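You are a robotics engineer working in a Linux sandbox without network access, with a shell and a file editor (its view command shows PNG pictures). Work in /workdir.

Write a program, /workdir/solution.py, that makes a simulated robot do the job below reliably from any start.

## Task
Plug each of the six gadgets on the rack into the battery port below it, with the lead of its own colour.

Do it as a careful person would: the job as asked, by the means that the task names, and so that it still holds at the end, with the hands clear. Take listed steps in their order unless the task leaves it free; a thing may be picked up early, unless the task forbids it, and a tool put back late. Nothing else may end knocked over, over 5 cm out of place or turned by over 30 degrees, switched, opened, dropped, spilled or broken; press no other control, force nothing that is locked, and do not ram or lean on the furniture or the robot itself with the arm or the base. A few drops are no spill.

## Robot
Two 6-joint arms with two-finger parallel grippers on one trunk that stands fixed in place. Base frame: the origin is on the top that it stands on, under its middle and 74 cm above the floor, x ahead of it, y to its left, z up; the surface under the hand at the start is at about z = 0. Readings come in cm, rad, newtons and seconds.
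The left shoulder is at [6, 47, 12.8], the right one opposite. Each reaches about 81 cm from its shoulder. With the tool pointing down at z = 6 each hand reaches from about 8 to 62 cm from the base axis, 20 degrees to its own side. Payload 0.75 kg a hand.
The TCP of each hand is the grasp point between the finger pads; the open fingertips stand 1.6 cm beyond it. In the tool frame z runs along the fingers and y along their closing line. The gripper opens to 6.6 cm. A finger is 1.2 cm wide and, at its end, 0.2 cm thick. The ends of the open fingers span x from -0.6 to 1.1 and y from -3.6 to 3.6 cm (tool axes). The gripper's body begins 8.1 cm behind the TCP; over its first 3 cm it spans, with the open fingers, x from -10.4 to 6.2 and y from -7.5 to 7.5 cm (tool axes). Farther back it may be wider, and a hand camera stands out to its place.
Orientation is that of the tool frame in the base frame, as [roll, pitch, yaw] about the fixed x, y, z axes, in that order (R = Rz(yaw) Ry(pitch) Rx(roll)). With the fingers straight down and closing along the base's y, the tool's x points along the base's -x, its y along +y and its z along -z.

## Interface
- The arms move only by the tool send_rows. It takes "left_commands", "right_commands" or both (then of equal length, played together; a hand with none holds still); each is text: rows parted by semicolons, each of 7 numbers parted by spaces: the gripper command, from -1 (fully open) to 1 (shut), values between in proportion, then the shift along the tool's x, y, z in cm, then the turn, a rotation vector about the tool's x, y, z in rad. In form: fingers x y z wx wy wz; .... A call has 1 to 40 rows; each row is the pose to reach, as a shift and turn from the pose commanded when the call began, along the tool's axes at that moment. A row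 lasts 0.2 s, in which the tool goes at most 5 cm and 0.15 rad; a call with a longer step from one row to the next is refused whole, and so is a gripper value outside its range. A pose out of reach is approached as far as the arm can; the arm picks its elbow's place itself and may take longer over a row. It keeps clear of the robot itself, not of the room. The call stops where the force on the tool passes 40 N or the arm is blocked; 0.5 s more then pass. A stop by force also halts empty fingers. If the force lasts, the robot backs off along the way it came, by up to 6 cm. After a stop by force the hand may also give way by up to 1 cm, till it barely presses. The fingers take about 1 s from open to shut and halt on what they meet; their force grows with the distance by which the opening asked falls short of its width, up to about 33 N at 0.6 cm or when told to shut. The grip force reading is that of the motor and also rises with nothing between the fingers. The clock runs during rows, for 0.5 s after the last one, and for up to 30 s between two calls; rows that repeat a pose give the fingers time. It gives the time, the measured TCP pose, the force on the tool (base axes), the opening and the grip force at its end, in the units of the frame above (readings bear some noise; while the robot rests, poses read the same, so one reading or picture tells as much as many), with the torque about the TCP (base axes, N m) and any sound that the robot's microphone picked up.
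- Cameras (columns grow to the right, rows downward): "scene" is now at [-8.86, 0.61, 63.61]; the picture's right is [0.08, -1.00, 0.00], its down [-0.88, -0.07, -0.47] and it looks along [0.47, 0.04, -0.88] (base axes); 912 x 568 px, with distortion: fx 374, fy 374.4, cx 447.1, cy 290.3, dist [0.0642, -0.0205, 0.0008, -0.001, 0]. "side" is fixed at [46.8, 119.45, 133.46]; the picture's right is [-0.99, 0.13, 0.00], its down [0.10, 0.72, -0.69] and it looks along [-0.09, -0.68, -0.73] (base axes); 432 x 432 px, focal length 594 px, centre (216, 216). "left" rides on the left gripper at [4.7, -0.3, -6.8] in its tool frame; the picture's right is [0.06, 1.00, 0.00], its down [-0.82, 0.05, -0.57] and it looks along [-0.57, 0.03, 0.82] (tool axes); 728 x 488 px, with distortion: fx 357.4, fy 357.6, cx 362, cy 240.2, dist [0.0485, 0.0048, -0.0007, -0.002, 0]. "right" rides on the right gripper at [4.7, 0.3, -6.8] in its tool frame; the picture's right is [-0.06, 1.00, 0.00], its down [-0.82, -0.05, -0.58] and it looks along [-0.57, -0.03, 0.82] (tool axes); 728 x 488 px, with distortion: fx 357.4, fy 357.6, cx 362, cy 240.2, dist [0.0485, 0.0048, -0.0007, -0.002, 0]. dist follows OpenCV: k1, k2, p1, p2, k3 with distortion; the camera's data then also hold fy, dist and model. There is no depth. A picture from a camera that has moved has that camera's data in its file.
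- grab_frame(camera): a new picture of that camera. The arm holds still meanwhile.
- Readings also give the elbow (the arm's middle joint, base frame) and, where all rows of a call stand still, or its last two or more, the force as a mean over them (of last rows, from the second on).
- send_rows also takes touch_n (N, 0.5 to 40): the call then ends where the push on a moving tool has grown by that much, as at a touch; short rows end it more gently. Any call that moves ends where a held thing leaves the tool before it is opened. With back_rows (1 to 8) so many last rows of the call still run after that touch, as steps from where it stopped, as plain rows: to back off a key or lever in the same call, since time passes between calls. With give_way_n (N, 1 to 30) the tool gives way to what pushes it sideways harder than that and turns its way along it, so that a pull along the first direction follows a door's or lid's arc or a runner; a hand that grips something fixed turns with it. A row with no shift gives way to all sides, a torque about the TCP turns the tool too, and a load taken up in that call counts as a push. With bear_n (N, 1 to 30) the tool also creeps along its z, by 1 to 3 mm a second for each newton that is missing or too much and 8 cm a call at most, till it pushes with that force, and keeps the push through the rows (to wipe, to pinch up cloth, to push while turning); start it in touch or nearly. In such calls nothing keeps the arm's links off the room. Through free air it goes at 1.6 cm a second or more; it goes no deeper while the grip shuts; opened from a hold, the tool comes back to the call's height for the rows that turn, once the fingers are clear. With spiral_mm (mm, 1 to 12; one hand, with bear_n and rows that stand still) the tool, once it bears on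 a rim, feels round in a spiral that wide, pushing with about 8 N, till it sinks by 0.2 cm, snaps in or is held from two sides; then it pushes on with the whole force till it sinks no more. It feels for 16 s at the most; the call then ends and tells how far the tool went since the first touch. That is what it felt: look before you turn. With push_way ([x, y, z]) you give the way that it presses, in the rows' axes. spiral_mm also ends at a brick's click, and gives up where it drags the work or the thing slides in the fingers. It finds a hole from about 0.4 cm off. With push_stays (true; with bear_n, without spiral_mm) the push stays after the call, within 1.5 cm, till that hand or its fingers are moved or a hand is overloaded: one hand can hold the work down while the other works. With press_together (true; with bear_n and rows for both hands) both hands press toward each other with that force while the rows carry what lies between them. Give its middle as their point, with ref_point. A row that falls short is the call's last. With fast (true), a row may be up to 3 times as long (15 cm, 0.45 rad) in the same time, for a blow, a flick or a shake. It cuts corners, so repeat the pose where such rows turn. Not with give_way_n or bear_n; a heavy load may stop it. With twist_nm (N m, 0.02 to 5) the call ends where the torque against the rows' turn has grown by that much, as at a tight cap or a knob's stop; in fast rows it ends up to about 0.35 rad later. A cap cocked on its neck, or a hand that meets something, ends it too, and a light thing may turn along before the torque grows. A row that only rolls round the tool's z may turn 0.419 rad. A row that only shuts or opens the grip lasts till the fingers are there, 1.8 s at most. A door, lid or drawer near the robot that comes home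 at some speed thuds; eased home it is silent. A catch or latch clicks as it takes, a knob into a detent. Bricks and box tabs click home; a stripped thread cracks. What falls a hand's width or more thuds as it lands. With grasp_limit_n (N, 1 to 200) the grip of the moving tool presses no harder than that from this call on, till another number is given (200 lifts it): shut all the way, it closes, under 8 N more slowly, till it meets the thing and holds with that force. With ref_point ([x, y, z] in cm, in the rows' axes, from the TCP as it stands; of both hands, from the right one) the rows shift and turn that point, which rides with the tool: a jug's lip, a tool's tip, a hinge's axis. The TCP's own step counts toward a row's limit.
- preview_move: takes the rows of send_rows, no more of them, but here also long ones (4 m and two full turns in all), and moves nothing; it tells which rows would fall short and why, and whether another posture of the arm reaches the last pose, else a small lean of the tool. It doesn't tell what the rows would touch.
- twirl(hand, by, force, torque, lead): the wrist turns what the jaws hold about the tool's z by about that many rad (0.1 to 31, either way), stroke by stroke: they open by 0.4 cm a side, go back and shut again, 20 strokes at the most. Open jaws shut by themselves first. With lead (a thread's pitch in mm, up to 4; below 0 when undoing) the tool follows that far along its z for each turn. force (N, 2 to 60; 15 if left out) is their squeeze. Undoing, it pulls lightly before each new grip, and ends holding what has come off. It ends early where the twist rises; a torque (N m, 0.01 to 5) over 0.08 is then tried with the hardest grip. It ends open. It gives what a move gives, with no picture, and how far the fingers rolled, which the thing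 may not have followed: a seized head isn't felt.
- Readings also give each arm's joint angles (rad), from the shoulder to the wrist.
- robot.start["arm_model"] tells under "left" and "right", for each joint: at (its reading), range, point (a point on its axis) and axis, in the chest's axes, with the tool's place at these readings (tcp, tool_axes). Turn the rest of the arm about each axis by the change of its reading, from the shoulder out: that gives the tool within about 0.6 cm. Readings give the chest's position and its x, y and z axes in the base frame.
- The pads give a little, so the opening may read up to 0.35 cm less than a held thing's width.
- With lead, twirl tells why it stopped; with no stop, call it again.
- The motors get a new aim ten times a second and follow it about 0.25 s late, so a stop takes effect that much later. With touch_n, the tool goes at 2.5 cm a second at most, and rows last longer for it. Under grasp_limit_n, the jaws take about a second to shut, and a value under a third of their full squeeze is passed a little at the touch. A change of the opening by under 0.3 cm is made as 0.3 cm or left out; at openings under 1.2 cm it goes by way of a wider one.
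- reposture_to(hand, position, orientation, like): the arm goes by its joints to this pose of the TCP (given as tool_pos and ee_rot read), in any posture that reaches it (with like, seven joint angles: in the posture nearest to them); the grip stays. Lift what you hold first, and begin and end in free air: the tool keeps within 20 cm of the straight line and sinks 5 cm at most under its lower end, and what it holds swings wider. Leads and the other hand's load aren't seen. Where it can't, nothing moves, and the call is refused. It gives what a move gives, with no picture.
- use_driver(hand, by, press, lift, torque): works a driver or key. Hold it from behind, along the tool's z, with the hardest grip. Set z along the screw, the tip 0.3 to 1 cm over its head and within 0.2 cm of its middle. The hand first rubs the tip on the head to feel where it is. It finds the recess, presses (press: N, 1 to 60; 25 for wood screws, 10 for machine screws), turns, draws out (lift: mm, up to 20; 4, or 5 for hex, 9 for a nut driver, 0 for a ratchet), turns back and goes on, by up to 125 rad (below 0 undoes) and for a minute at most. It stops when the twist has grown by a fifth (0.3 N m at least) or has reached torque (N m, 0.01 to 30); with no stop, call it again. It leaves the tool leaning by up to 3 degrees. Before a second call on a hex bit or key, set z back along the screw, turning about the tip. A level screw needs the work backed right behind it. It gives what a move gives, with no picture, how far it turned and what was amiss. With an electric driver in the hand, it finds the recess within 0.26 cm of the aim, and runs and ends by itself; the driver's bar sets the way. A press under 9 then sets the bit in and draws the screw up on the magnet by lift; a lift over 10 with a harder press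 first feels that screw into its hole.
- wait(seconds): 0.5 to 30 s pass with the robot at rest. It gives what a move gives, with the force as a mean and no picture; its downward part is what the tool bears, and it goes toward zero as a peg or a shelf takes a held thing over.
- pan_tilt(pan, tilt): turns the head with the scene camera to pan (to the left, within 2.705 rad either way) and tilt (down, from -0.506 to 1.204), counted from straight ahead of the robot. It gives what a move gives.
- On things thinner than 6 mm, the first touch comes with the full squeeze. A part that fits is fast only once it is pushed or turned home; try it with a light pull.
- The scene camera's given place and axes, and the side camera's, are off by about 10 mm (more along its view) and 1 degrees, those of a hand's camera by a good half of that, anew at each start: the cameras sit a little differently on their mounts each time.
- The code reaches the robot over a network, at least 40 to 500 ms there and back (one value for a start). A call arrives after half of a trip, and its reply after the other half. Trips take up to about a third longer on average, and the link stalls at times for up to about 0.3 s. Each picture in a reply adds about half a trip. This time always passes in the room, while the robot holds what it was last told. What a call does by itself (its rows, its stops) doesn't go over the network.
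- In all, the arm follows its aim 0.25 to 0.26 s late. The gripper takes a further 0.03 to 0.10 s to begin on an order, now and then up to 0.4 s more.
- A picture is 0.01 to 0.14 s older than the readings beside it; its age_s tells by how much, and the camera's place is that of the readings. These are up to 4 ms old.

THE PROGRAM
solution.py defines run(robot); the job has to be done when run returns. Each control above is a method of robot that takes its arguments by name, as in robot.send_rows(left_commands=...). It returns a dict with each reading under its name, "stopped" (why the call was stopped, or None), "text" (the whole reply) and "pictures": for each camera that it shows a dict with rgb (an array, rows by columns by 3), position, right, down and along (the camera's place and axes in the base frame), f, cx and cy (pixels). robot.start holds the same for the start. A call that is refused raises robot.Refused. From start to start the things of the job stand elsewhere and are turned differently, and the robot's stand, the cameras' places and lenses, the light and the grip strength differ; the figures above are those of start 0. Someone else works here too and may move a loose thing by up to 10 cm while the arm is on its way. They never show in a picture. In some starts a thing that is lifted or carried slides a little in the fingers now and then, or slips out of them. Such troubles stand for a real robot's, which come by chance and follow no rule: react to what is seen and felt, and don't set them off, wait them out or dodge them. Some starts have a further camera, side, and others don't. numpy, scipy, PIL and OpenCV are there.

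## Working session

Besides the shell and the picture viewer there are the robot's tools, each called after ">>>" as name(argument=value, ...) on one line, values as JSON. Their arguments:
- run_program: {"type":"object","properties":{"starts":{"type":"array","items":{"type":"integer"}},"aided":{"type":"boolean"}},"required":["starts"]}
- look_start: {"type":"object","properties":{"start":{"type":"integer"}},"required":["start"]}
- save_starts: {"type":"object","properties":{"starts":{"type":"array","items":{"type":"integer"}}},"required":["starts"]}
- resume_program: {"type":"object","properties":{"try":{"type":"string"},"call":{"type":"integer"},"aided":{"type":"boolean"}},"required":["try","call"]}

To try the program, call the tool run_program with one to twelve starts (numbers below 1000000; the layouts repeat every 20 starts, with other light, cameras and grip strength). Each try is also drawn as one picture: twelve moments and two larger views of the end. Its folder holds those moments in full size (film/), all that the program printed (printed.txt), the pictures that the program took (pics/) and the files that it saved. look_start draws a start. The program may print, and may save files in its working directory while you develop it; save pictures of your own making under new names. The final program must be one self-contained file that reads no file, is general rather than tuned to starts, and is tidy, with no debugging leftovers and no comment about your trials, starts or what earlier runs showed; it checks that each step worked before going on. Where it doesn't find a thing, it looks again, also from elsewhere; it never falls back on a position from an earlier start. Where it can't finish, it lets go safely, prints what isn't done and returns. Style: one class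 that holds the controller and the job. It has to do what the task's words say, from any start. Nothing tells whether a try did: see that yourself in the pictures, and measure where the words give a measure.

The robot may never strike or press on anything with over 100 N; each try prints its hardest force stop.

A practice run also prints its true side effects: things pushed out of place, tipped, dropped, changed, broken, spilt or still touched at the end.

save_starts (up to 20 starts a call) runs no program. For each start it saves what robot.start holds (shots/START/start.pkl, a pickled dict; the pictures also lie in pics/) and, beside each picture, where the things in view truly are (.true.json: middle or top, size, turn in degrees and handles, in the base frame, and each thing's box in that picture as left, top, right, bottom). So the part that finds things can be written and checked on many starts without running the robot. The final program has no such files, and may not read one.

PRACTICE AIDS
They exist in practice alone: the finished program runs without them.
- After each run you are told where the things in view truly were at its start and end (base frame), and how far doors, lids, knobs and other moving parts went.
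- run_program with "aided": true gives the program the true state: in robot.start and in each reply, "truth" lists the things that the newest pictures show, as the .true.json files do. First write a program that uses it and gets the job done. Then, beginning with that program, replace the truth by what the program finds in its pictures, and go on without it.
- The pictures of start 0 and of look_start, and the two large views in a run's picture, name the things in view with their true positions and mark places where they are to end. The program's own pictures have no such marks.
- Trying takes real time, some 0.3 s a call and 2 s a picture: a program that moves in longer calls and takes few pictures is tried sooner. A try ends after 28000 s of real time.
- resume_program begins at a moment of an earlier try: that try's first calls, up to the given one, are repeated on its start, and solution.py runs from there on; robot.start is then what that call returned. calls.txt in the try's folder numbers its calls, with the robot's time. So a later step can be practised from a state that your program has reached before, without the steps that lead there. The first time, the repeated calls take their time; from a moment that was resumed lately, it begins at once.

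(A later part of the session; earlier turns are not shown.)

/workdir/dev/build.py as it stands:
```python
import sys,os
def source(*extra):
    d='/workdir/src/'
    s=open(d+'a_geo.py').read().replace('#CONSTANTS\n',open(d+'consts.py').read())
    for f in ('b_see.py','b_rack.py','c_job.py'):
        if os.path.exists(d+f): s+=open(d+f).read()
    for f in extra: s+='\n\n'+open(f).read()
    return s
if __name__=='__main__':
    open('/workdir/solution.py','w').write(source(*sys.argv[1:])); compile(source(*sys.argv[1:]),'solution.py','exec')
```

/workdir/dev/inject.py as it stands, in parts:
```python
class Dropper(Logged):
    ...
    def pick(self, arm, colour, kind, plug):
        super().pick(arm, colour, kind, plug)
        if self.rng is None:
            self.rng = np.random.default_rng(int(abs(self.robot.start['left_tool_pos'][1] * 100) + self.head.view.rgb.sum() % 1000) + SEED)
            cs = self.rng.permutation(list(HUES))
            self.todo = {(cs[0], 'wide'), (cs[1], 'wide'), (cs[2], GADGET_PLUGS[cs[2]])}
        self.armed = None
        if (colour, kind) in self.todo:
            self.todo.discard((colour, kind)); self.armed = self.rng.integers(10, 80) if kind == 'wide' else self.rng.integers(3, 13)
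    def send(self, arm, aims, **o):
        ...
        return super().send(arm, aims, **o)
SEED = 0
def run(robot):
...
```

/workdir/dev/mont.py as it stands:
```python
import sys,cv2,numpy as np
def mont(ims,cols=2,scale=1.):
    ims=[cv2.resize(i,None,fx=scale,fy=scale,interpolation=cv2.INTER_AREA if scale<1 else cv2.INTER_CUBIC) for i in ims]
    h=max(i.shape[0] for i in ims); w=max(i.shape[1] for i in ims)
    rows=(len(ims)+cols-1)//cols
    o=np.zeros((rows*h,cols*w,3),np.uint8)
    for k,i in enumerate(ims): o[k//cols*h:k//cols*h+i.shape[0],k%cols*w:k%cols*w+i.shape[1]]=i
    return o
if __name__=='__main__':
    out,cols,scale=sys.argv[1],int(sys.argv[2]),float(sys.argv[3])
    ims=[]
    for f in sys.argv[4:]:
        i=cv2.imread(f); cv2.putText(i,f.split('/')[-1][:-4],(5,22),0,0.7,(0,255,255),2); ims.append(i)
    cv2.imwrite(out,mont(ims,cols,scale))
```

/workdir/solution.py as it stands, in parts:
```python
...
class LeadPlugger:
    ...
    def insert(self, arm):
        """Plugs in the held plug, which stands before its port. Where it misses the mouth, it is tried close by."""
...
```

>>> run_program(starts=[100,101,102,103,104,105,106,107,108,109,110,111], aided=false)

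```text
start 100: the program ran to its end; ended at 892 s after 444 calls; force stops 0; side effects: none; picture: runs/021_start100/film.png
truly, at the start (base frame, cm): orange lead middle [32.2, 26.7, 0.9]; orange wide plug middle [45.9, 27.8, 1.2], turned -90.0 degrees; orange round plug middle [38.4, 25.0, 1.2], turned -90.0 degrees; red lead middle [34.2, -36.7, 0.9]; red wide plug middle [47.9, -35.6, 1.2], turned -90.0 degrees; red narrow plug middle [40.2, -38.4, 1.2], turned -90.0 degrees; blue lead middle [32.2, 38.9, 0.9]; blue wide plug middle [46.0, 40.0, 1.2], turned -90.0 degrees; blue narrow plug middle [38.2, 37.2, 1.2], turned -90.0 degrees; white lead middle [34.2, -42.7, 0.9]; white wide plug middle [47.9, -41.7, 1.2], turned -90.0 degrees; white narrow plug middle [40.2, -44.5, 1.2], turned -90.0 degrees; green lead middle [32.2, 32.9, 0.9]; green wide plug middle [46.0, 33.9, 1.2], turned -90.0 degrees; green narrow plug middle [38.2, 31.1, 1.2], turned -90.0 degrees; yellow lead middle [34.2, -30.6, 0.9]
truly, at the end (base frame, cm): orange lead middle [27.8, 15.2, 4.3]; orange wide plug middle [34.5, 18.0, 3.0], turned -93.0 degrees; orange round plug middle [38.3, 17.8, 8.8], turned -91.0 degrees; red lead middle [27.5, 9.1, 3.7]; red wide plug middle [34.3, 11.6, 3.0], turned -95.0 degrees; red narrow plug middle [38.0, 11.4, 7.9], turned -89.0 degrees; blue lead middle [27.5, 1.3, 3.7]; blue wide plug middle [34.0, 4.1, 3.0], turned -95.0 degrees; blue narrow plug middle [37.7, 3.8, 7.9], turned -90.0 degrees; white lead middle [27.1, -5.9, 4.0]; white wide plug middle [33.8, -3.2, 3.0], turned -95.0 degrees; white narrow plug middle [37.5, -3.6, 8.1], turned -89.0 degrees; green lead middle [27.0, -13.4, 3.6]; green wide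 plug middle [33.6, -10.6, 3.0], turned -93.0 degrees; green narrow plug middle [37.3, -11.0, 7.9], turned -88.0 degrees; yellow lead middle [26.8, -20.8, 4.2]
All six gadgets are plugged in.

start 101: the program ran to its end; ended at 871 s after 492 calls; force stops 0; side effects: none; picture: runs/021_start101/film.png
truly, at the start (base frame, cm): orange lead middle [25.0, 34.4, 0.9]; orange wide plug middle [38.7, 33.4, 1.2], turned -99.0 degrees; orange round plug middle [30.8, 31.8, 1.2], turned -99.0 degrees; red lead middle [25.8, -32.0, 0.9]; red wide plug middle [39.5, -30.3, 1.2], turned -87.0 degrees; red narrow plug middle [31.9, -33.4, 1.2], turned -87.0 degrees; blue lead middle [26.8, 46.5, 0.9]; blue wide plug middle [40.6, 45.5, 1.2], turned -99.0 degrees; blue narrow plug middle [32.5, 43.9, 1.2], turned -99.0 degrees; white lead middle [26.1, -38.0, 0.9]; white wide plug middle [39.8, -36.4, 1.2], turned -87.0 degrees; white narrow plug middle [32.2, -39.5, 1.2], turned -87.0 degrees; green lead middle [25.9, 40.5, 0.9]; green wide plug middle [39.6, 39.4, 1.2], turned -99.0 degrees; green narrow plug middle [31.6, 37.8, 1.2], turned -99.0 degrees; yellow lead middle [25.5, -25.9, 0.9]
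truly, at the end (base frame, cm): orange lead middle [23.4, 18.2, 4.3]; orange wide plug middle [29.9, 21.3, 3.0], turned -91.0 degrees; orange round plug middle [33.8, 21.2, 8.8], turned -90.0 degrees; red lead middle [23.2, 12.2, 3.7]; red wide plug middle [29.9, 14.9, 3.0], turned -92.0 degrees; red narrow plug middle [33.6, 14.8, 7.9], turned -88.0 degrees; blue lead middle [23.3, 4.4, 3.9]; blue wide plug middle [29.8, 7.3, 3.0], turned -93.0 degrees; blue narrow plug middle [33.7, 7.2, 7.9], turned -89.0 degrees; white lead middle [23.4, -3.0, 4.1]; white wide plug middle [29.9, 0.0, 3.0], turned -91.0 degrees; white narrow plug middle [33.6, -0.1, 8.1], turned -89.0 degrees; green lead middle [23.5, -10.4, 3.6]; green wide plug middle [29.9, -7.4, 3.0], turned -91.0 degrees; green narrow plug middle [33.6, -7.6, 7.9], turned -87.0 degrees; yellow lead middle [23.4, -17.6, 4.1]
All six gadgets are plugged in.

start 102: the program ran to its end; ended at 965 s after 482 calls; force stops 0; side effects: none; picture: runs/021_start102/film.png
truly, at the start (base frame, cm): orange lead middle [33.8, 17.7, 0.9]; orange wide plug middle [47.4, 19.7, 1.2], turned -86.0 degrees; orange round plug middle [40.1, 16.4, 1.2], turned -86.0 degrees; red lead middle [31.2, -46.0, 0.9]; red wide plug middle [45.0, -45.8, 1.2], turned -94.0 degrees; red narrow plug middle [37.1, -48.1, 1.2], turned -94.0 degrees; blue lead middle [33.0, 29.9, 0.9]; blue wide plug middle [46.6, 31.8, 1.2], turned -86.0 degrees; blue narrow plug middle [39.1, 28.5, 1.2], turned -86.0 degrees; white lead middle [30.8, -52.0, 0.9]; white wide plug middle [44.6, -51.9, 1.2], turned -94.0 degrees; white narrow plug middle [36.7, -54.2, 1.2], turned -94.0 degrees; green lead middle [33.4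, 23.8, 0.9]; green wide plug middle [47.0, 25.8, 1.2], turned -86.0 degrees; green narrow plug middle [39.5, 22.5, 1.2], turned -86.0 degrees; yellow lead middle [31.7, -39.9, 0.9]
truly, at the end (base frame, cm): orange lead middle [26.3, 2.7, 4.2]; orange wide plug middle [32.7, 6.0, 3.0], turned -87.0 degrees; orange round plug middle [36.6, 6.2, 8.8], turned -86.0 degrees; red lead middle [26.6, -3.6, 3.6]; red wide plug middle [33.1, -0.4, 3.0], turned -89.0 degrees; red narrow plug middle [36.8, -0.3, 7.9], turned -84.0 degrees; blue lead middle [27.2, -11.2, 3.6]; blue wide plug middle [33.6, -8.0, 3.0], turned -88.0 degrees; blue narrow plug middle [37.3, -8.0, 7.9], turned -82.0 degrees; white lead middle [27.8, -18.8, 3.9]; white wide plug middle [34.1, -15.3, 3.0], turned -88.0 degrees; white narrow plug middle [37.8, -15.3, 8.1], turned -82.0 degrees; green lead middle [28.3, -25.9, 3.6]; green wide plug middle [34.6, -22.5, 3.0], turned -90.0 degrees; green narrow plug middle [38.3, -22.6, 7.9], turned -83.0 degrees; yellow lead middle [28.8, -33.3, 4.2]
All six gadgets are plugged in.

start 103: the program ran to its end; ended at 1013 s after 436 calls; force stops 0; side effects: none; picture: runs/021_start103/film.png
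truly, at the start (base frame, cm): orange lead middle [26.5, 30.6, 0.9]; orange wide plug middle [40.2, 32.4, 1.2], turned -87.0 degrees; orange round plug middle [32.8, 29.2, 1.2], turned -87.0 degrees; red lead middle [28.0, -32.1, 0.9]; red wide plug middle [41.8, -32.0, 1.2], turned -94.0 degrees; red narrow plug middle [33.9, -34.3, 1.2], turned -94.0 degrees; blue lead middle [25.9, 42.9, 0.9]; blue wide plug middle [39.6, 44.6, 1.2], turned -87.0 degrees; blue narrow plug middle [32.0, 41.4, 1.2], turned -87.0 degrees; white lead middle [27.6, -38.1, 0.9]; white wide plug middle [41.4, -38.1, 1.2], turned -94.0 degrees; white narrow plug middle [33.5, -40.3, 1.2], turned -94.0 degrees; green lead middle [26.2, 36.8, 0.9]; green wide plug middle [39.9, 38.5, 1.2], turned -87.0 degrees; green narrow plug middle [32.3, 35.3, 1.2], turned -87.0 degrees; yellow lead middle [28.5, -26.0, 0.9]
truly, at the end (base frame, cm): orange lead middle [21.7, 17.5, 4.3]; orange wide plug middle [28.1, 20.6, 3.0], turned -91.0 degrees; orange round plug middle [32.1, 20.5, 8.8], turned -89.0 degrees; red lead middle [21.6, 11.3, 3.7]; red wide plug middle [28.3, 14.2, 3.0], turned -92.0 degrees; red narrow plug middle [32.0, 14.1, 7.9], turned -86.0 degrees; blue lead middle [21.8, 3.6, 3.9]; blue wide plug middle [28.4, 6.6, 3.0], turned -91.0 degrees; blue narrow plug middle [32.0, 6.5, 7.9], turned -87.0 degrees; white lead middle [21.9, -3.8, 4.2]; white wide plug middle [28.4, -0.7, 3.0], turned -91.0 degrees; white narrow plug middle [32.1, -0.9, 8.1], turned -88.0 degrees; green lead middle [22.2, -11.1, 3.2]; green wide plug middle [28.5, -8.0, 3.0], turned -92.0 degrees; green narrow plug middle [32.1, -8.3, 7.9], turned -85.0 degrees; yellow lead middle [22.0, -18.4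, 4.2]
All six gadgets are plugged in.

start 104: the program ran to its end; ended at 860 s after 459 calls; force stops 0; side effects: none; picture: runs/021_start104/film.png
truly, at the start (base frame, cm): orange lead middle [29.0, 28.5, 0.9]; orange wide plug middle [42.7, 29.8, 1.2], turned -89.0 degrees; orange round plug middle [35.2, 26.9, 1.2], turned -89.0 degrees; red lead middle [26.9, -36.9, 0.9]; red wide plug middle [40.6, -35.4, 1.2], turned -88.0 degrees; red narrow plug middle [33.0, -38.4, 1.2], turned -88.0 degrees; blue lead middle [28.8, 40.7, 0.9]; blue wide plug middle [42.5, 42.0, 1.2], turned -89.0 degrees; blue narrow plug middle [34.9, 39.1, 1.2], turned -89.0 degrees; white lead middle [27.1, -43.0, 0.9]; white wide plug middle [40.8, -41.5, 1.2], turned -88.0 degrees; white narrow plug middle [33.2, -44.5, 1.2], turned -88.0 degrees; green lead middle [28.9, 34.6, 0.9]; green wide plug middle [42.6, 35.9, 1.2], turned -89.0 degrees; green narrow plug middle [35.0, 33.0, 1.2], turned -89.0 degrees; yellow lead middle [26.7, -30.8, 0.9]
truly, at the end (base frame, cm): orange lead middle [23.0, 12.5, 4.3]; orange wide plug middle [29.5, 15.4, 3.0], turned -93.0 degrees; orange round plug middle [33.4, 15.3, 8.8], turned -91.0 degrees; red lead middle [22.8, 6.3, 3.7]; red wide plug middle [29.5, 9.0, 3.0], turned -93.0 degrees; red narrow plug middle [33.2, 8.9, 7.9], turned -89.0 degrees; blue lead middle [22.8, -1.5, 3.6]; blue wide plug middle [29.4, 1.4, 3.0], turned -93.0 degrees; blue narrow plug middle [33.1, 1.2, 7.9], turned -84.0 degrees; white lead middle [23.0, -9.0, 3.8]; white wide plug middle [29.4, -5.9, 3.0], turned -93.0 degrees; white narrow plug middle [33.1, -6.2, 8.1], turned -89.0 degrees; green lead middle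 [22.9, -15.9, 3.1]; green wide plug middle [29.3, -13.2, 3.0], turned -93.0 degrees; green narrow plug middle [33.0, -13.5, 7.9], turned -87.0 degrees; yellow lead middle [22.7, -23.5, 4.2]
All six gadgets are plugged in.

start 105: the program ran to its end; ended at 864 s after 448 calls; force stops 0; side effects: none; picture: runs/021_start105/film.png
truly, at the start (base frame, cm): orange lead middle [32.1, 27.5, 0.9]; orange wide plug middle [45.8, 29.1, 1.2], turned -88.0 degrees; orange round plug middle [38.3, 26.0, 1.2], turned -88.0 degrees; red lead middle [32.8, -37.2, 0.9]; red wide plug middle [46.5, -36.5, 1.2], turned -92.0 degrees; red narrow plug middle [38.7, -39.1, 1.2], turned -92.0 degrees; blue lead middle [31.7, 39.8, 0.9]; blue wide plug middle [45.4, 41.3, 1.2], turned -88.0 degrees; blue narrow plug middle [37.8, 38.2, 1.2], turned -88.0 degrees; white lead middle [32.6, -43.2, 0.9]; white wide plug middle [46.4, -42.6, 1.2], turned -92.0 degrees; white narrow plug middle [38.5, -45.2, 1.2], turned -92.0 degrees; green lead middle [31.9, 33.7, 0.9]; green wide plug middle [45.6, 35.2, 1.2], turned -88.0 degrees; green narrow plug middle [38.0, 32.1, 1.2], turned -88.0 degrees; yellow lead middle [32.9, -31.1, 0.9]
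truly, at the end (base frame, cm): orange lead middle [26.7, 12.9, 4.2]; orange wide plug middle [33.3, 15.9, 3.0], turned -92.0 degrees; orange round plug middle [37.1, 15.7, 8.8], turned -90.0 degrees; red lead middle [26.5, 6.7, 3.7]; red wide plug middle [33.2, 9.5, 3.0], turned -93.0 degrees; red narrow plug middle [36.9, 9.3, 7.9], turned -89.0 degrees; blue lead middle [26.5, -0.9, 3.7]; blue wide plug middle [33.1, 1.9, 3.0], turned -92.0 degrees; blue narrow plug middle [36.8, 1.7, 7.9], turned -88.0 degrees; white lead middle [26.4, -8.4, 4.0]; white wide plug middle [33.0, -5.4, 3.0], turned -92.0 degrees; white narrow plug middle [36.7, -5.7, 8.1], turned -89.0 degrees; green lead middle [26.2, -15.4, 3.5]; green wide plug middle [32.8, -12.6, 3.0], turned -95.0 degrees; green narrow plug middle [36.5, -13.1, 7.9], turned -85.0 degrees; yellow lead middle [26.2, -22.9, 4.1]
All six gadgets are plugged in.

start 106: the program ran to its end; ended at 956 s after 462 calls; force stops 0; side effects: none; picture: runs/021_start106/film.png
truly, at the start (base frame, cm): orange lead middle [25.8, 39.7, 0.9]; orange wide plug middle [39.6, 39.4, 1.2], turned -96.0 degrees; orange round plug middle [31.8, 37.4, 1.2], turned -96.0 degrees; red lead middle [27.6, -26.4, 0.9]; red wide plug middle [41.4, -25.9, 1.2], turned -92.0 degrees; red narrow plug middle [33.5, -28.4, 1.2], turned -92.0 degrees; blue lead middle [27.1, 51.9, 0.9]; blue wide plug middle [40.8, 51.5, 1.2], turned -96.0 degrees; blue narrow plug middle [32.9, 49.5, 1.2], turned -96.0 degrees; white lead middle [27.4, -32.5, 0.9]; white wide plug middle [41.1, -32.0, 1.2], turned -92.0 degrees; white narrow plug middle [33.3, -34.5, 1.2], turned -92.0 degrees; green lead middle [26.5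, 45.8, 0.9]; green wide plug middle [40.2, 45.5, 1.2], turned -96.0 degrees; green narrow plug middle [32.2, 43.5, 1.2], turned -96.0 degrees; yellow lead middle [27.9, -20.4, 0.9]
truly, at the end (base frame, cm): orange lead middle [18.6, 23.6, 4.2]; orange wide plug middle [25.1, 26.7, 3.0], turned -90.0 degrees; orange round plug middle [28.9, 26.8, 8.8], turned -88.0 degrees; red lead middle [18.7, 17.4, 3.7]; red wide plug middle [25.3, 20.3, 3.0], turned -91.0 degrees; red narrow plug middle [29.0, 20.3, 7.9], turned -86.0 degrees; blue lead middle [18.9, 9.8, 3.9]; blue wide plug middle [25.5, 12.7, 3.0], turned -91.0 degrees; blue narrow plug middle [29.2, 12.7, 7.9], turned -86.0 degrees; white lead middle [19.3, 2.2, 4.0]; white wide plug middle [25.8, 5.4, 3.0], turned -89.0 degrees; white narrow plug middle [29.5, 5.3, 8.1], turned -86.0 degrees; green lead middle [19.7, -4.8, 3.0]; green wide plug middle [26.0, -1.9, 3.0], turned -90.0 degrees; green narrow plug middle [29.7, -2.0, 7.9], turned -85.0 degrees; yellow lead middle [19.6, -12.3, 4.2]
All six gadgets are plugged in.

start 107: the program ran to its end; ended at 869 s after 473 calls; force stops 0; side effects: none; picture: runs/021_start107/film.png
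truly, at the start (base frame, cm): orange lead middle [31.0, 26.8, 0.9]; orange wide plug middle [44.8, 27.5, 1.2], turned -92.0 degrees; orange round plug middle [37.1, 24.9, 1.2], turned -92.0 degrees; red lead middle [34.9, -37.2, 0.9]; red wide plug middle [48.6, -35.7, 1.2], turned -89.0 degrees; red narrow plug middle [40.9, -38.7, 1.2], turned -88.0 degrees; blue lead middle [31.4, 39.1, 0.9]; blue wide plug middle [45.2, 39.6, 1.2], turned -92.0 degrees; blue narrow plug middle [37.4, 37.1, 1.2], turned -92.0 degrees; white lead middle [35.1, -43.2, 0.9]; white wide plug middle [48.8, -41.8, 1.2], turned -89.0 degrees; white narrow plug middle [41.1, -44.8, 1.2], turned -88.0 degrees; green lead middle [31.2, 33.0, 0.9]; green wide plug middle [45.0, 33.5, 1.2], turned -92.0 degrees; green narrow plug middle [37.1, 31.0, 1.2], turned -92.0 degrees; yellow lead middle [34.7, -31.1, 0.9]
truly, at the end (base frame, cm): orange lead middle [28.8, 14.0, 4.2]; orange wide plug middle [35.5, 16.5, 3.0], turned -96.0 degrees; orange round plug middle [39.4, 16.1, 8.8], turned -93.0 degrees; red lead middle [28.3, 7.8, 3.8]; red wide plug middle [35.2, 10.1, 3.0], turned -96.0 degrees; red narrow plug middle [38.8, 9.9, 7.9], turned -93.0 degrees; blue lead middle [28.0, -0.2, 3.4]; blue wide plug middle [34.6, 2.6, 3.0], turned -97.0 degrees; blue narrow plug middle [38.3, 1.9, 7.9], turned -87.0 degrees; white lead middle [27.5, -7.3, 4.0]; white wide plug middle [34.2, -4.8, 3.0], turned -95.0 degrees; white narrow plug middle [37.9, -5.3, 8.1], turned -91.0 degrees; green lead middle [27.3, -14.8, 3.6]; green wide plug middle [33.8, -12.0, 3.0], turned -97.0 degrees; green narrow plug middle [37.4, -12.5, 7.9], turned -91.0 degrees; yellow lead middle [26.6, -22.0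, 4.2]
All six gadgets are plugged in.

start 108: the program ran to its end; ended at 875 s after 451 calls; force stops 0; side effects: none; picture: runs/021_start108/film.png
truly, at the start (base frame, cm): orange lead middle [33.6, 28.3, 0.9]; orange wide plug middle [47.3, 29.8, 1.2], turned -88.0 degrees; orange round plug middle [39.8, 26.8, 1.2], turned -88.0 degrees; red lead middle [33.4, -36.8, 0.9]; red wide plug middle [47.0, -34.4, 1.2], turned -85.0 degrees; red narrow plug middle [39.6, -37.9, 1.2], turned -85.0 degrees; blue lead middle [33.2, 40.6, 0.9]; blue wide plug middle [47.0, 42.0, 1.2], turned -88.0 degrees; blue narrow plug middle [39.3, 39.0, 1.2], turned -88.0 degrees; white lead middle [34.0, -42.8, 0.9]; white wide plug middle [47.6, -40.5, 1.2], turned -85.0 degrees; white narrow plug middle [40.1, -44.0, 1.2], turned -85.0 degrees; green lead middle [33.4, 34.5, 0.9]; green wide plug middle [47.1, 35.9, 1.2], turned -88.0 degrees; green narrow plug middle [39.5, 32.9, 1.2], turned -88.0 degrees; yellow lead middle [32.8, -30.7, 0.9]
truly, at the end (base frame, cm): orange lead middle [25.1, 12.9, 4.3]; orange wide plug middle [31.5, 16.1, 3.0], turned -88.0 degrees; orange round plug middle [35.3, 16.3, 8.8], turned -87.0 degrees; red lead middle [25.2, 6.4, 3.6]; red wide plug middle [31.7, 9.8, 3.0], turned -92.0 degrees; red narrow plug middle [35.3, 9.7, 7.9], turned -79.0 degrees; blue lead middle [25.6, -0.8, 3.8]; blue wide plug middle [32.0, 2.2, 3.0], turned -91.0 degrees; blue narrow plug middle [35.8, 2.3, 7.9], turned -86.0 degrees; white lead middle [26.0, -8.4, 4.0]; white wide plug middle [32.4, -5.2, 3.0], turned -89.0 degrees; white narrow plug middle [36.1, -5.2, 8.1], turned -84.0 degrees; green lead middle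 [26.4, -15.7, 3.5]; green wide plug middle [32.7, -12.4, 3.0], turned -89.0 degrees; green narrow plug middle [36.4, -12.5, 7.9], turned -84.0 degrees; yellow lead middle [26.6, -22.9, 4.1]
All six gadgets are plugged in.

start 109: the program ran to its end; ended at 952 s after 454 calls; force stops 0; side effects: none; picture: runs/021_start109/film.png
truly, at the start (base frame, cm): orange lead middle [33.6, 27.0, 0.9]; orange wide plug middle [47.3, 28.4, 1.2], turned -89.0 degrees; orange round plug middle [39.8, 25.4, 1.2], turned -89.0 degrees; red lead middle [31.5, -37.1, 0.9]; red wide plug middle [45.2, -36.1, 1.2], turned -90.0 degrees; red narrow plug middle [37.5, -38.8, 1.2], turned -90.0 degrees; blue lead middle [33.3, 39.2, 0.9]; blue wide plug middle [47.0, 40.6, 1.2], turned -89.0 degrees; blue narrow plug middle [39.4, 37.6, 1.2], turned -89.0 degrees; white lead middle [31.4, -43.1, 0.9]; white wide plug middle [45.2, -42.2, 1.2], turned -90.0 degrees; white narrow plug middle [37.4, -44.9, 1.2], turned -90.0 degrees; green lead middle [33.5, 33.1, 0.9]; green wide plug middle [47.2, 34.5, 1.2], turned -89.0 degrees; green narrow plug middle [39.5, 31.5, 1.2], turned -89.0 degrees; yellow lead middle [31.5, -31.0, 0.9]
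truly, at the end (base frame, cm): orange lead middle [24.1, 11.7, 4.4]; orange wide plug middle [30.3, 15.2, 3.0], turned -86.0 degrees; orange round plug middle [34.2, 15.6, 8.9], turned -85.0 degrees; red lead middle [24.5, 5.4, 3.7]; red wide plug middle [30.9, 8.9, 3.0], turned -87.0 degrees; red narrow plug middle [34.6, 9.1, 7.9], turned -80.0 degrees; blue lead middle [25.3, -2.1, 3.7]; blue wide plug middle [31.5, 1.3, 3.0], turned -88.0 degrees; blue narrow plug middle [35.3, 1.5, 7.9], turned -82.0 degrees; white lead middle [26.0, -9.5, 3.9]; white wide plug middle [32.3, -5.9, 3.0], turned -89.0 degrees; white narrow plug middle [36.0, -6.0, 8.1], turned -80.0 degrees; green lead middle [26.7, -16.6, 3.5]; green wide plug middle [33.0, -13.2, 3.0], turned -87.0 degrees; green narrow plug middle [36.7, -13.2, 7.9], turned -81.0 degrees; yellow lead middle [27.4, -24.1, 4.1]
All six gadgets are plugged in.

start 110: the program ran to its end; ended at 796 s after 428 calls; force stops 0; side effects: none; picture: runs/021_start110/film.png
truly, at the start (base frame, cm): orange lead middle [31.5, 27.2, 0.9]; orange wide plug middle [45.2, 28.8, 1.2], turned -88.0 degrees; orange round plug middle [37.7, 25.7, 1.2], turned -88.0 degrees; red lead middle [35.5, -37.3, 0.9]; red wide plug middle [49.2, -36.6, 1.2], turned -92.0 degrees; red narrow plug middle [41.4, -39.2, 1.2], turned -91.0 degrees; blue lead middle [31.0, 39.4, 0.9]; blue wide plug middle [44.7, 41.0, 1.2], turned -88.0 degrees; blue narrow plug middle [37.1, 37.9, 1.2], turned -88.0 degrees; white lead middle [35.3, -43.4, 0.9]; white wide plug middle [49.1, -42.7, 1.2], turned -92.0 degrees; white narrow plug middle [41.3, -45.3, 1.2], turned -91.0 degrees; green lead middle [31.2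, 33.3, 0.9]; green wide plug middle [44.9, 34.9, 1.2], turned -88.0 degrees; green narrow plug middle [37.3, 31.8, 1.2], turned -88.0 degrees; yellow lead middle [35.6, -31.2, 0.9]
truly, at the end (base frame, cm): orange lead middle [22.2, 12.4, 4.4]; orange wide plug middle [28.5, 15.8, 3.0], turned -86.0 degrees; orange round plug middle [32.3, 16.2, 8.8], turned -85.0 degrees; red lead middle [22.6, 6.2, 3.8]; red wide plug middle [29.0, 9.5, 3.0], turned -87.0 degrees; red narrow plug middle [32.8, 9.8, 7.9], turned -84.0 degrees; blue lead middle [23.4, -1.5, 3.8]; blue wide plug middle [29.8, 1.9, 3.0], turned -86.0 degrees; blue narrow plug middle [33.5, 2.1, 7.9], turned -83.0 degrees; white lead middle [24.2, -9.0, 4.0]; white wide plug middle [30.4, -5.4, 3.0], turned -86.0 degrees; white narrow plug middle [34.1, -5.3, 8.1], turned -81.0 degrees; green lead middle [24.7, -15.8, 3.6]; green wide plug middle [31.1, -12.6, 3.0], turned -88.0 degrees; green narrow plug middle [34.8, -12.5, 7.9], turned -82.0 degrees; yellow lead middle [25.4, -23.2, 4.1]
All six gadgets are plugged in.

start 111: the program ran to its end; ended at 801 s after 445 calls; force stops 0; side effects: none; picture: runs/021_start111/film.png
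truly, at the start (base frame, cm): orange lead middle [26.1, 24.1, 0.9]; orange wide plug middle [39.9, 24.0, 1.2], turned -95.0 degrees; orange round plug middle [32.1, 21.9, 1.2], turned -95.0 degrees; red lead middle [29.8, -41.0, 0.9]; red wide plug middle [43.5, -39.7, 1.2], turned -89.0 degrees; red narrow plug middle [35.8, -42.7, 1.2], turned -89.0 degrees; blue lead middle [27.1, 36.3, 0.9]; blue wide plug middle [40.9, 36.2, 1.2], turned -95.0 degrees; blue narrow plug middle [33.0, 34.0, 1.2], turned -95.0 degrees; white lead middle [29.9, -47.1, 0.9]; white wide plug middle [43.6, -45.8, 1.2], turned -89.0 degrees; white narrow plug middle [35.9, -48.8, 1.2], turned -89.0 degrees; green lead middle [26.6, 30.3, 0.9]; green wide plug middle [40.4, 30.1, 1.2], turned -95.0 degrees; green narrow plug middle [32.5, 28.0, 1.2], turned -95.0 degrees; yellow lead middle [29.7, -35.0, 0.9]
truly, at the end (base frame, cm): orange lead middle [18.6, 10.3, 4.3]; orange wide plug middle [25.3, 12.8, 3.0], turned -95.0 degrees; orange round plug middle [29.1, 12.5, 8.8], turned -94.0 degrees; red lead middle [18.0, 4.0, 3.8]; red wide plug middle [24.8, 6.4, 3.0], turned -95.0 degrees; red narrow plug middle [28.5, 6.2, 7.9], turned -93.0 degrees; blue lead middle [17.7, -3.7, 3.3]; blue wide plug middle [24.3, -1.1, 3.0], turned -97.0 degrees; blue narrow plug middle [28.0, -1.5, 7.9], turned -92.0 degrees; white lead middle [17.4, -11.3, 3.6]; white wide plug middle [23.8, -8.4, 3.0], turned -95.0 degrees; white narrow plug middle [27.4, -8.9, 8.1], turned -91.0 degrees; green lead middle [16.8, -18.4, 3.1]; green wide plug middle [23.2, -15.7, 3.0], turned -96.0 degrees; green narrow plug middle [26.9, -16.2, 7.9], turned -91.0 degrees; yellow lead middle [16.0,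 -25.4, 4.2]
All six gadgets are plugged in.
```

```bash
cd /workdir && cp solution.py solution_v021.py && cp -r src src_v021 && ls runs/021_start100 runs/021_start100/film && ls runs/021_start100/pics | tail -3 && cat > dev/ends.py <<'E'
import sys,glob,os,cv2
sys.path.insert(0,'/workdir/dev')
from mont import mont
ims=[]
for d in sorted(glob.glob('/workdir/runs/'+sys.argv[1])):
    fs=sorted([f for f in glob.glob(d+'/pics/*scene*') if f[-3:] in('png','jpg')],key=lambda f:int(os.path.basename(f).split('_')[0]))
    im=cv2.resize(cv2.imread(fs[-1])[170:410,280:640],None,fx=1.6,fy=1.6,interpolation=cv2.INTER_CUBIC)
    cv2.putText(im,os.path.basename(d),(3,18),0,.6,(0,255,255),1); ims.append(im)
cv2.imwrite('/workdir/pics/ends.png',mont(ims,3,1))
E
python3 dev/ends.py '021*'
```

```text
runs/021_start100:
calls.txt
film
film.png
pics
printed.txt
solution.py

runs/021_start100/film:
00_0s.png
01_49s.png
02_111s.png
03_173s.png
04_254s.png
05_355s.png
06_481s.png
07_566s.png
08_642s.png
09_723s.png
10_891s.png
11_892s.png
484_scene.png
485_scene.json
485_scene.png
```

View /workdir/pics/ends.png

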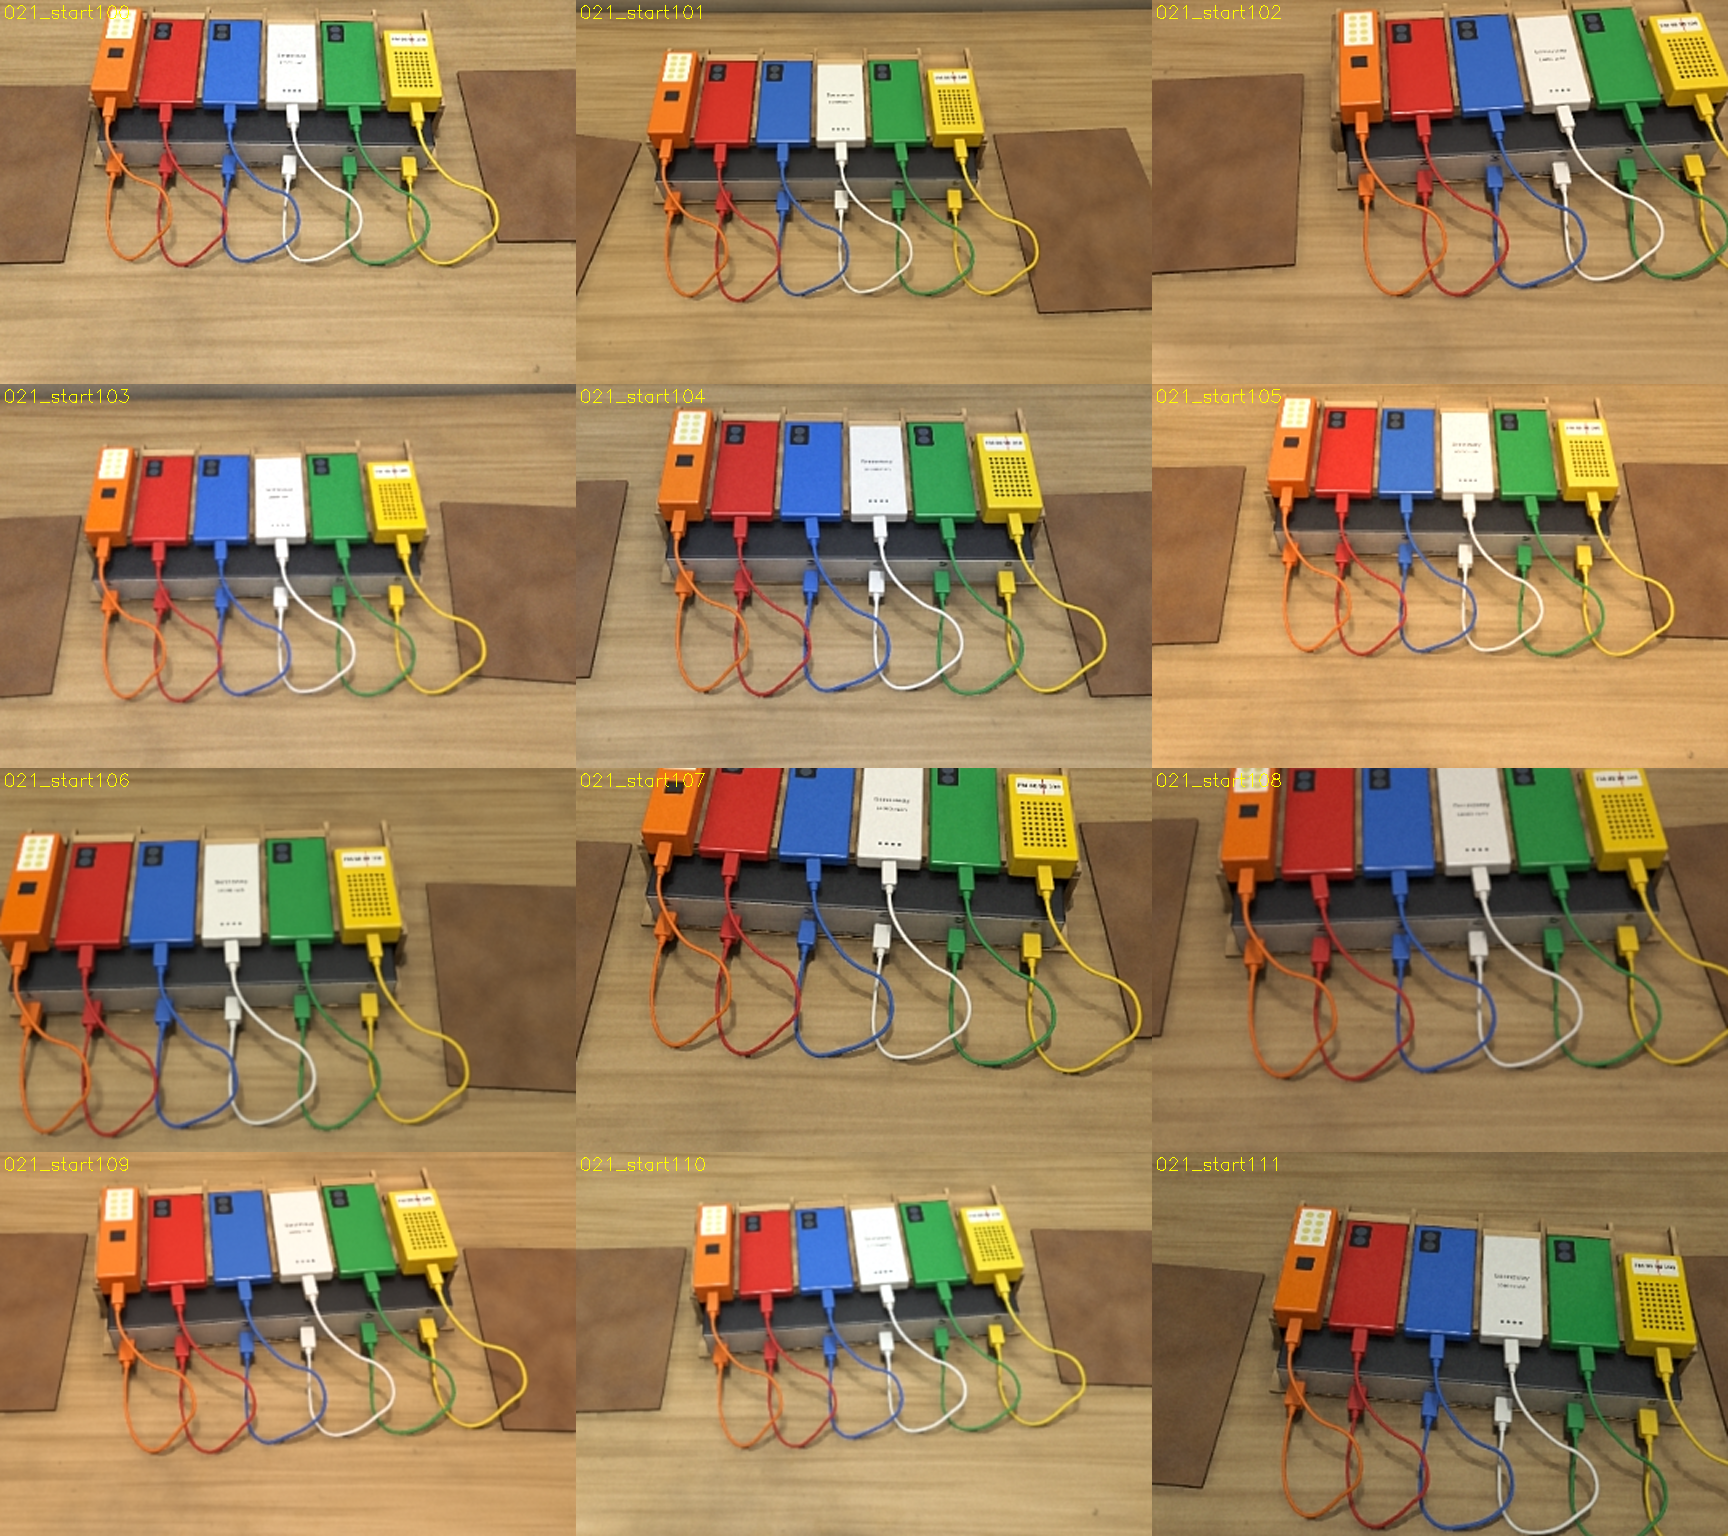

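```bash
cd /workdir && sed -e "s/cs = self.rng.permutation(list(HUES))/cs = self.rng.permutation(list(HUES)[:5])/" -e "s/, (cs\[2\], GADGET_PLUGS\[cs\[2\]\])}/}/" -e "s/integers(10, 80)/integers(32, 75)/" -e "s/SEED = 0/SEED = 1/" dev/inject.py > dev/inject2.py && diff dev/inject.py dev/inject2.py; python3 dev/build.py dev/hooks.py dev/inject2.py
```

```text
7,8c7,8
<             cs = self.rng.permutation(list(HUES))
<             self.todo = {(cs[0], 'wide'), (cs[1], 'wide'), (cs[2], GADGET_PLUGS[cs[2]])}
---
>             cs = self.rng.permutation(list(HUES)[:5])
>             self.todo = {(cs[0], 'wide'), (cs[1], 'wide')}
11c11
<             self.todo.discard((colour, kind)); self.armed = self.rng.integers(10, 80) if kind == 'wide' else self.rng.integers(3, 13)
---
>             self.todo.discard((colour, kind)); self.armed = self.rng.integers(32, 75) if kind == 'wide' else self.rng.integers(3, 13)
20c20
< SEED = 0
---
> SEED = 1
```

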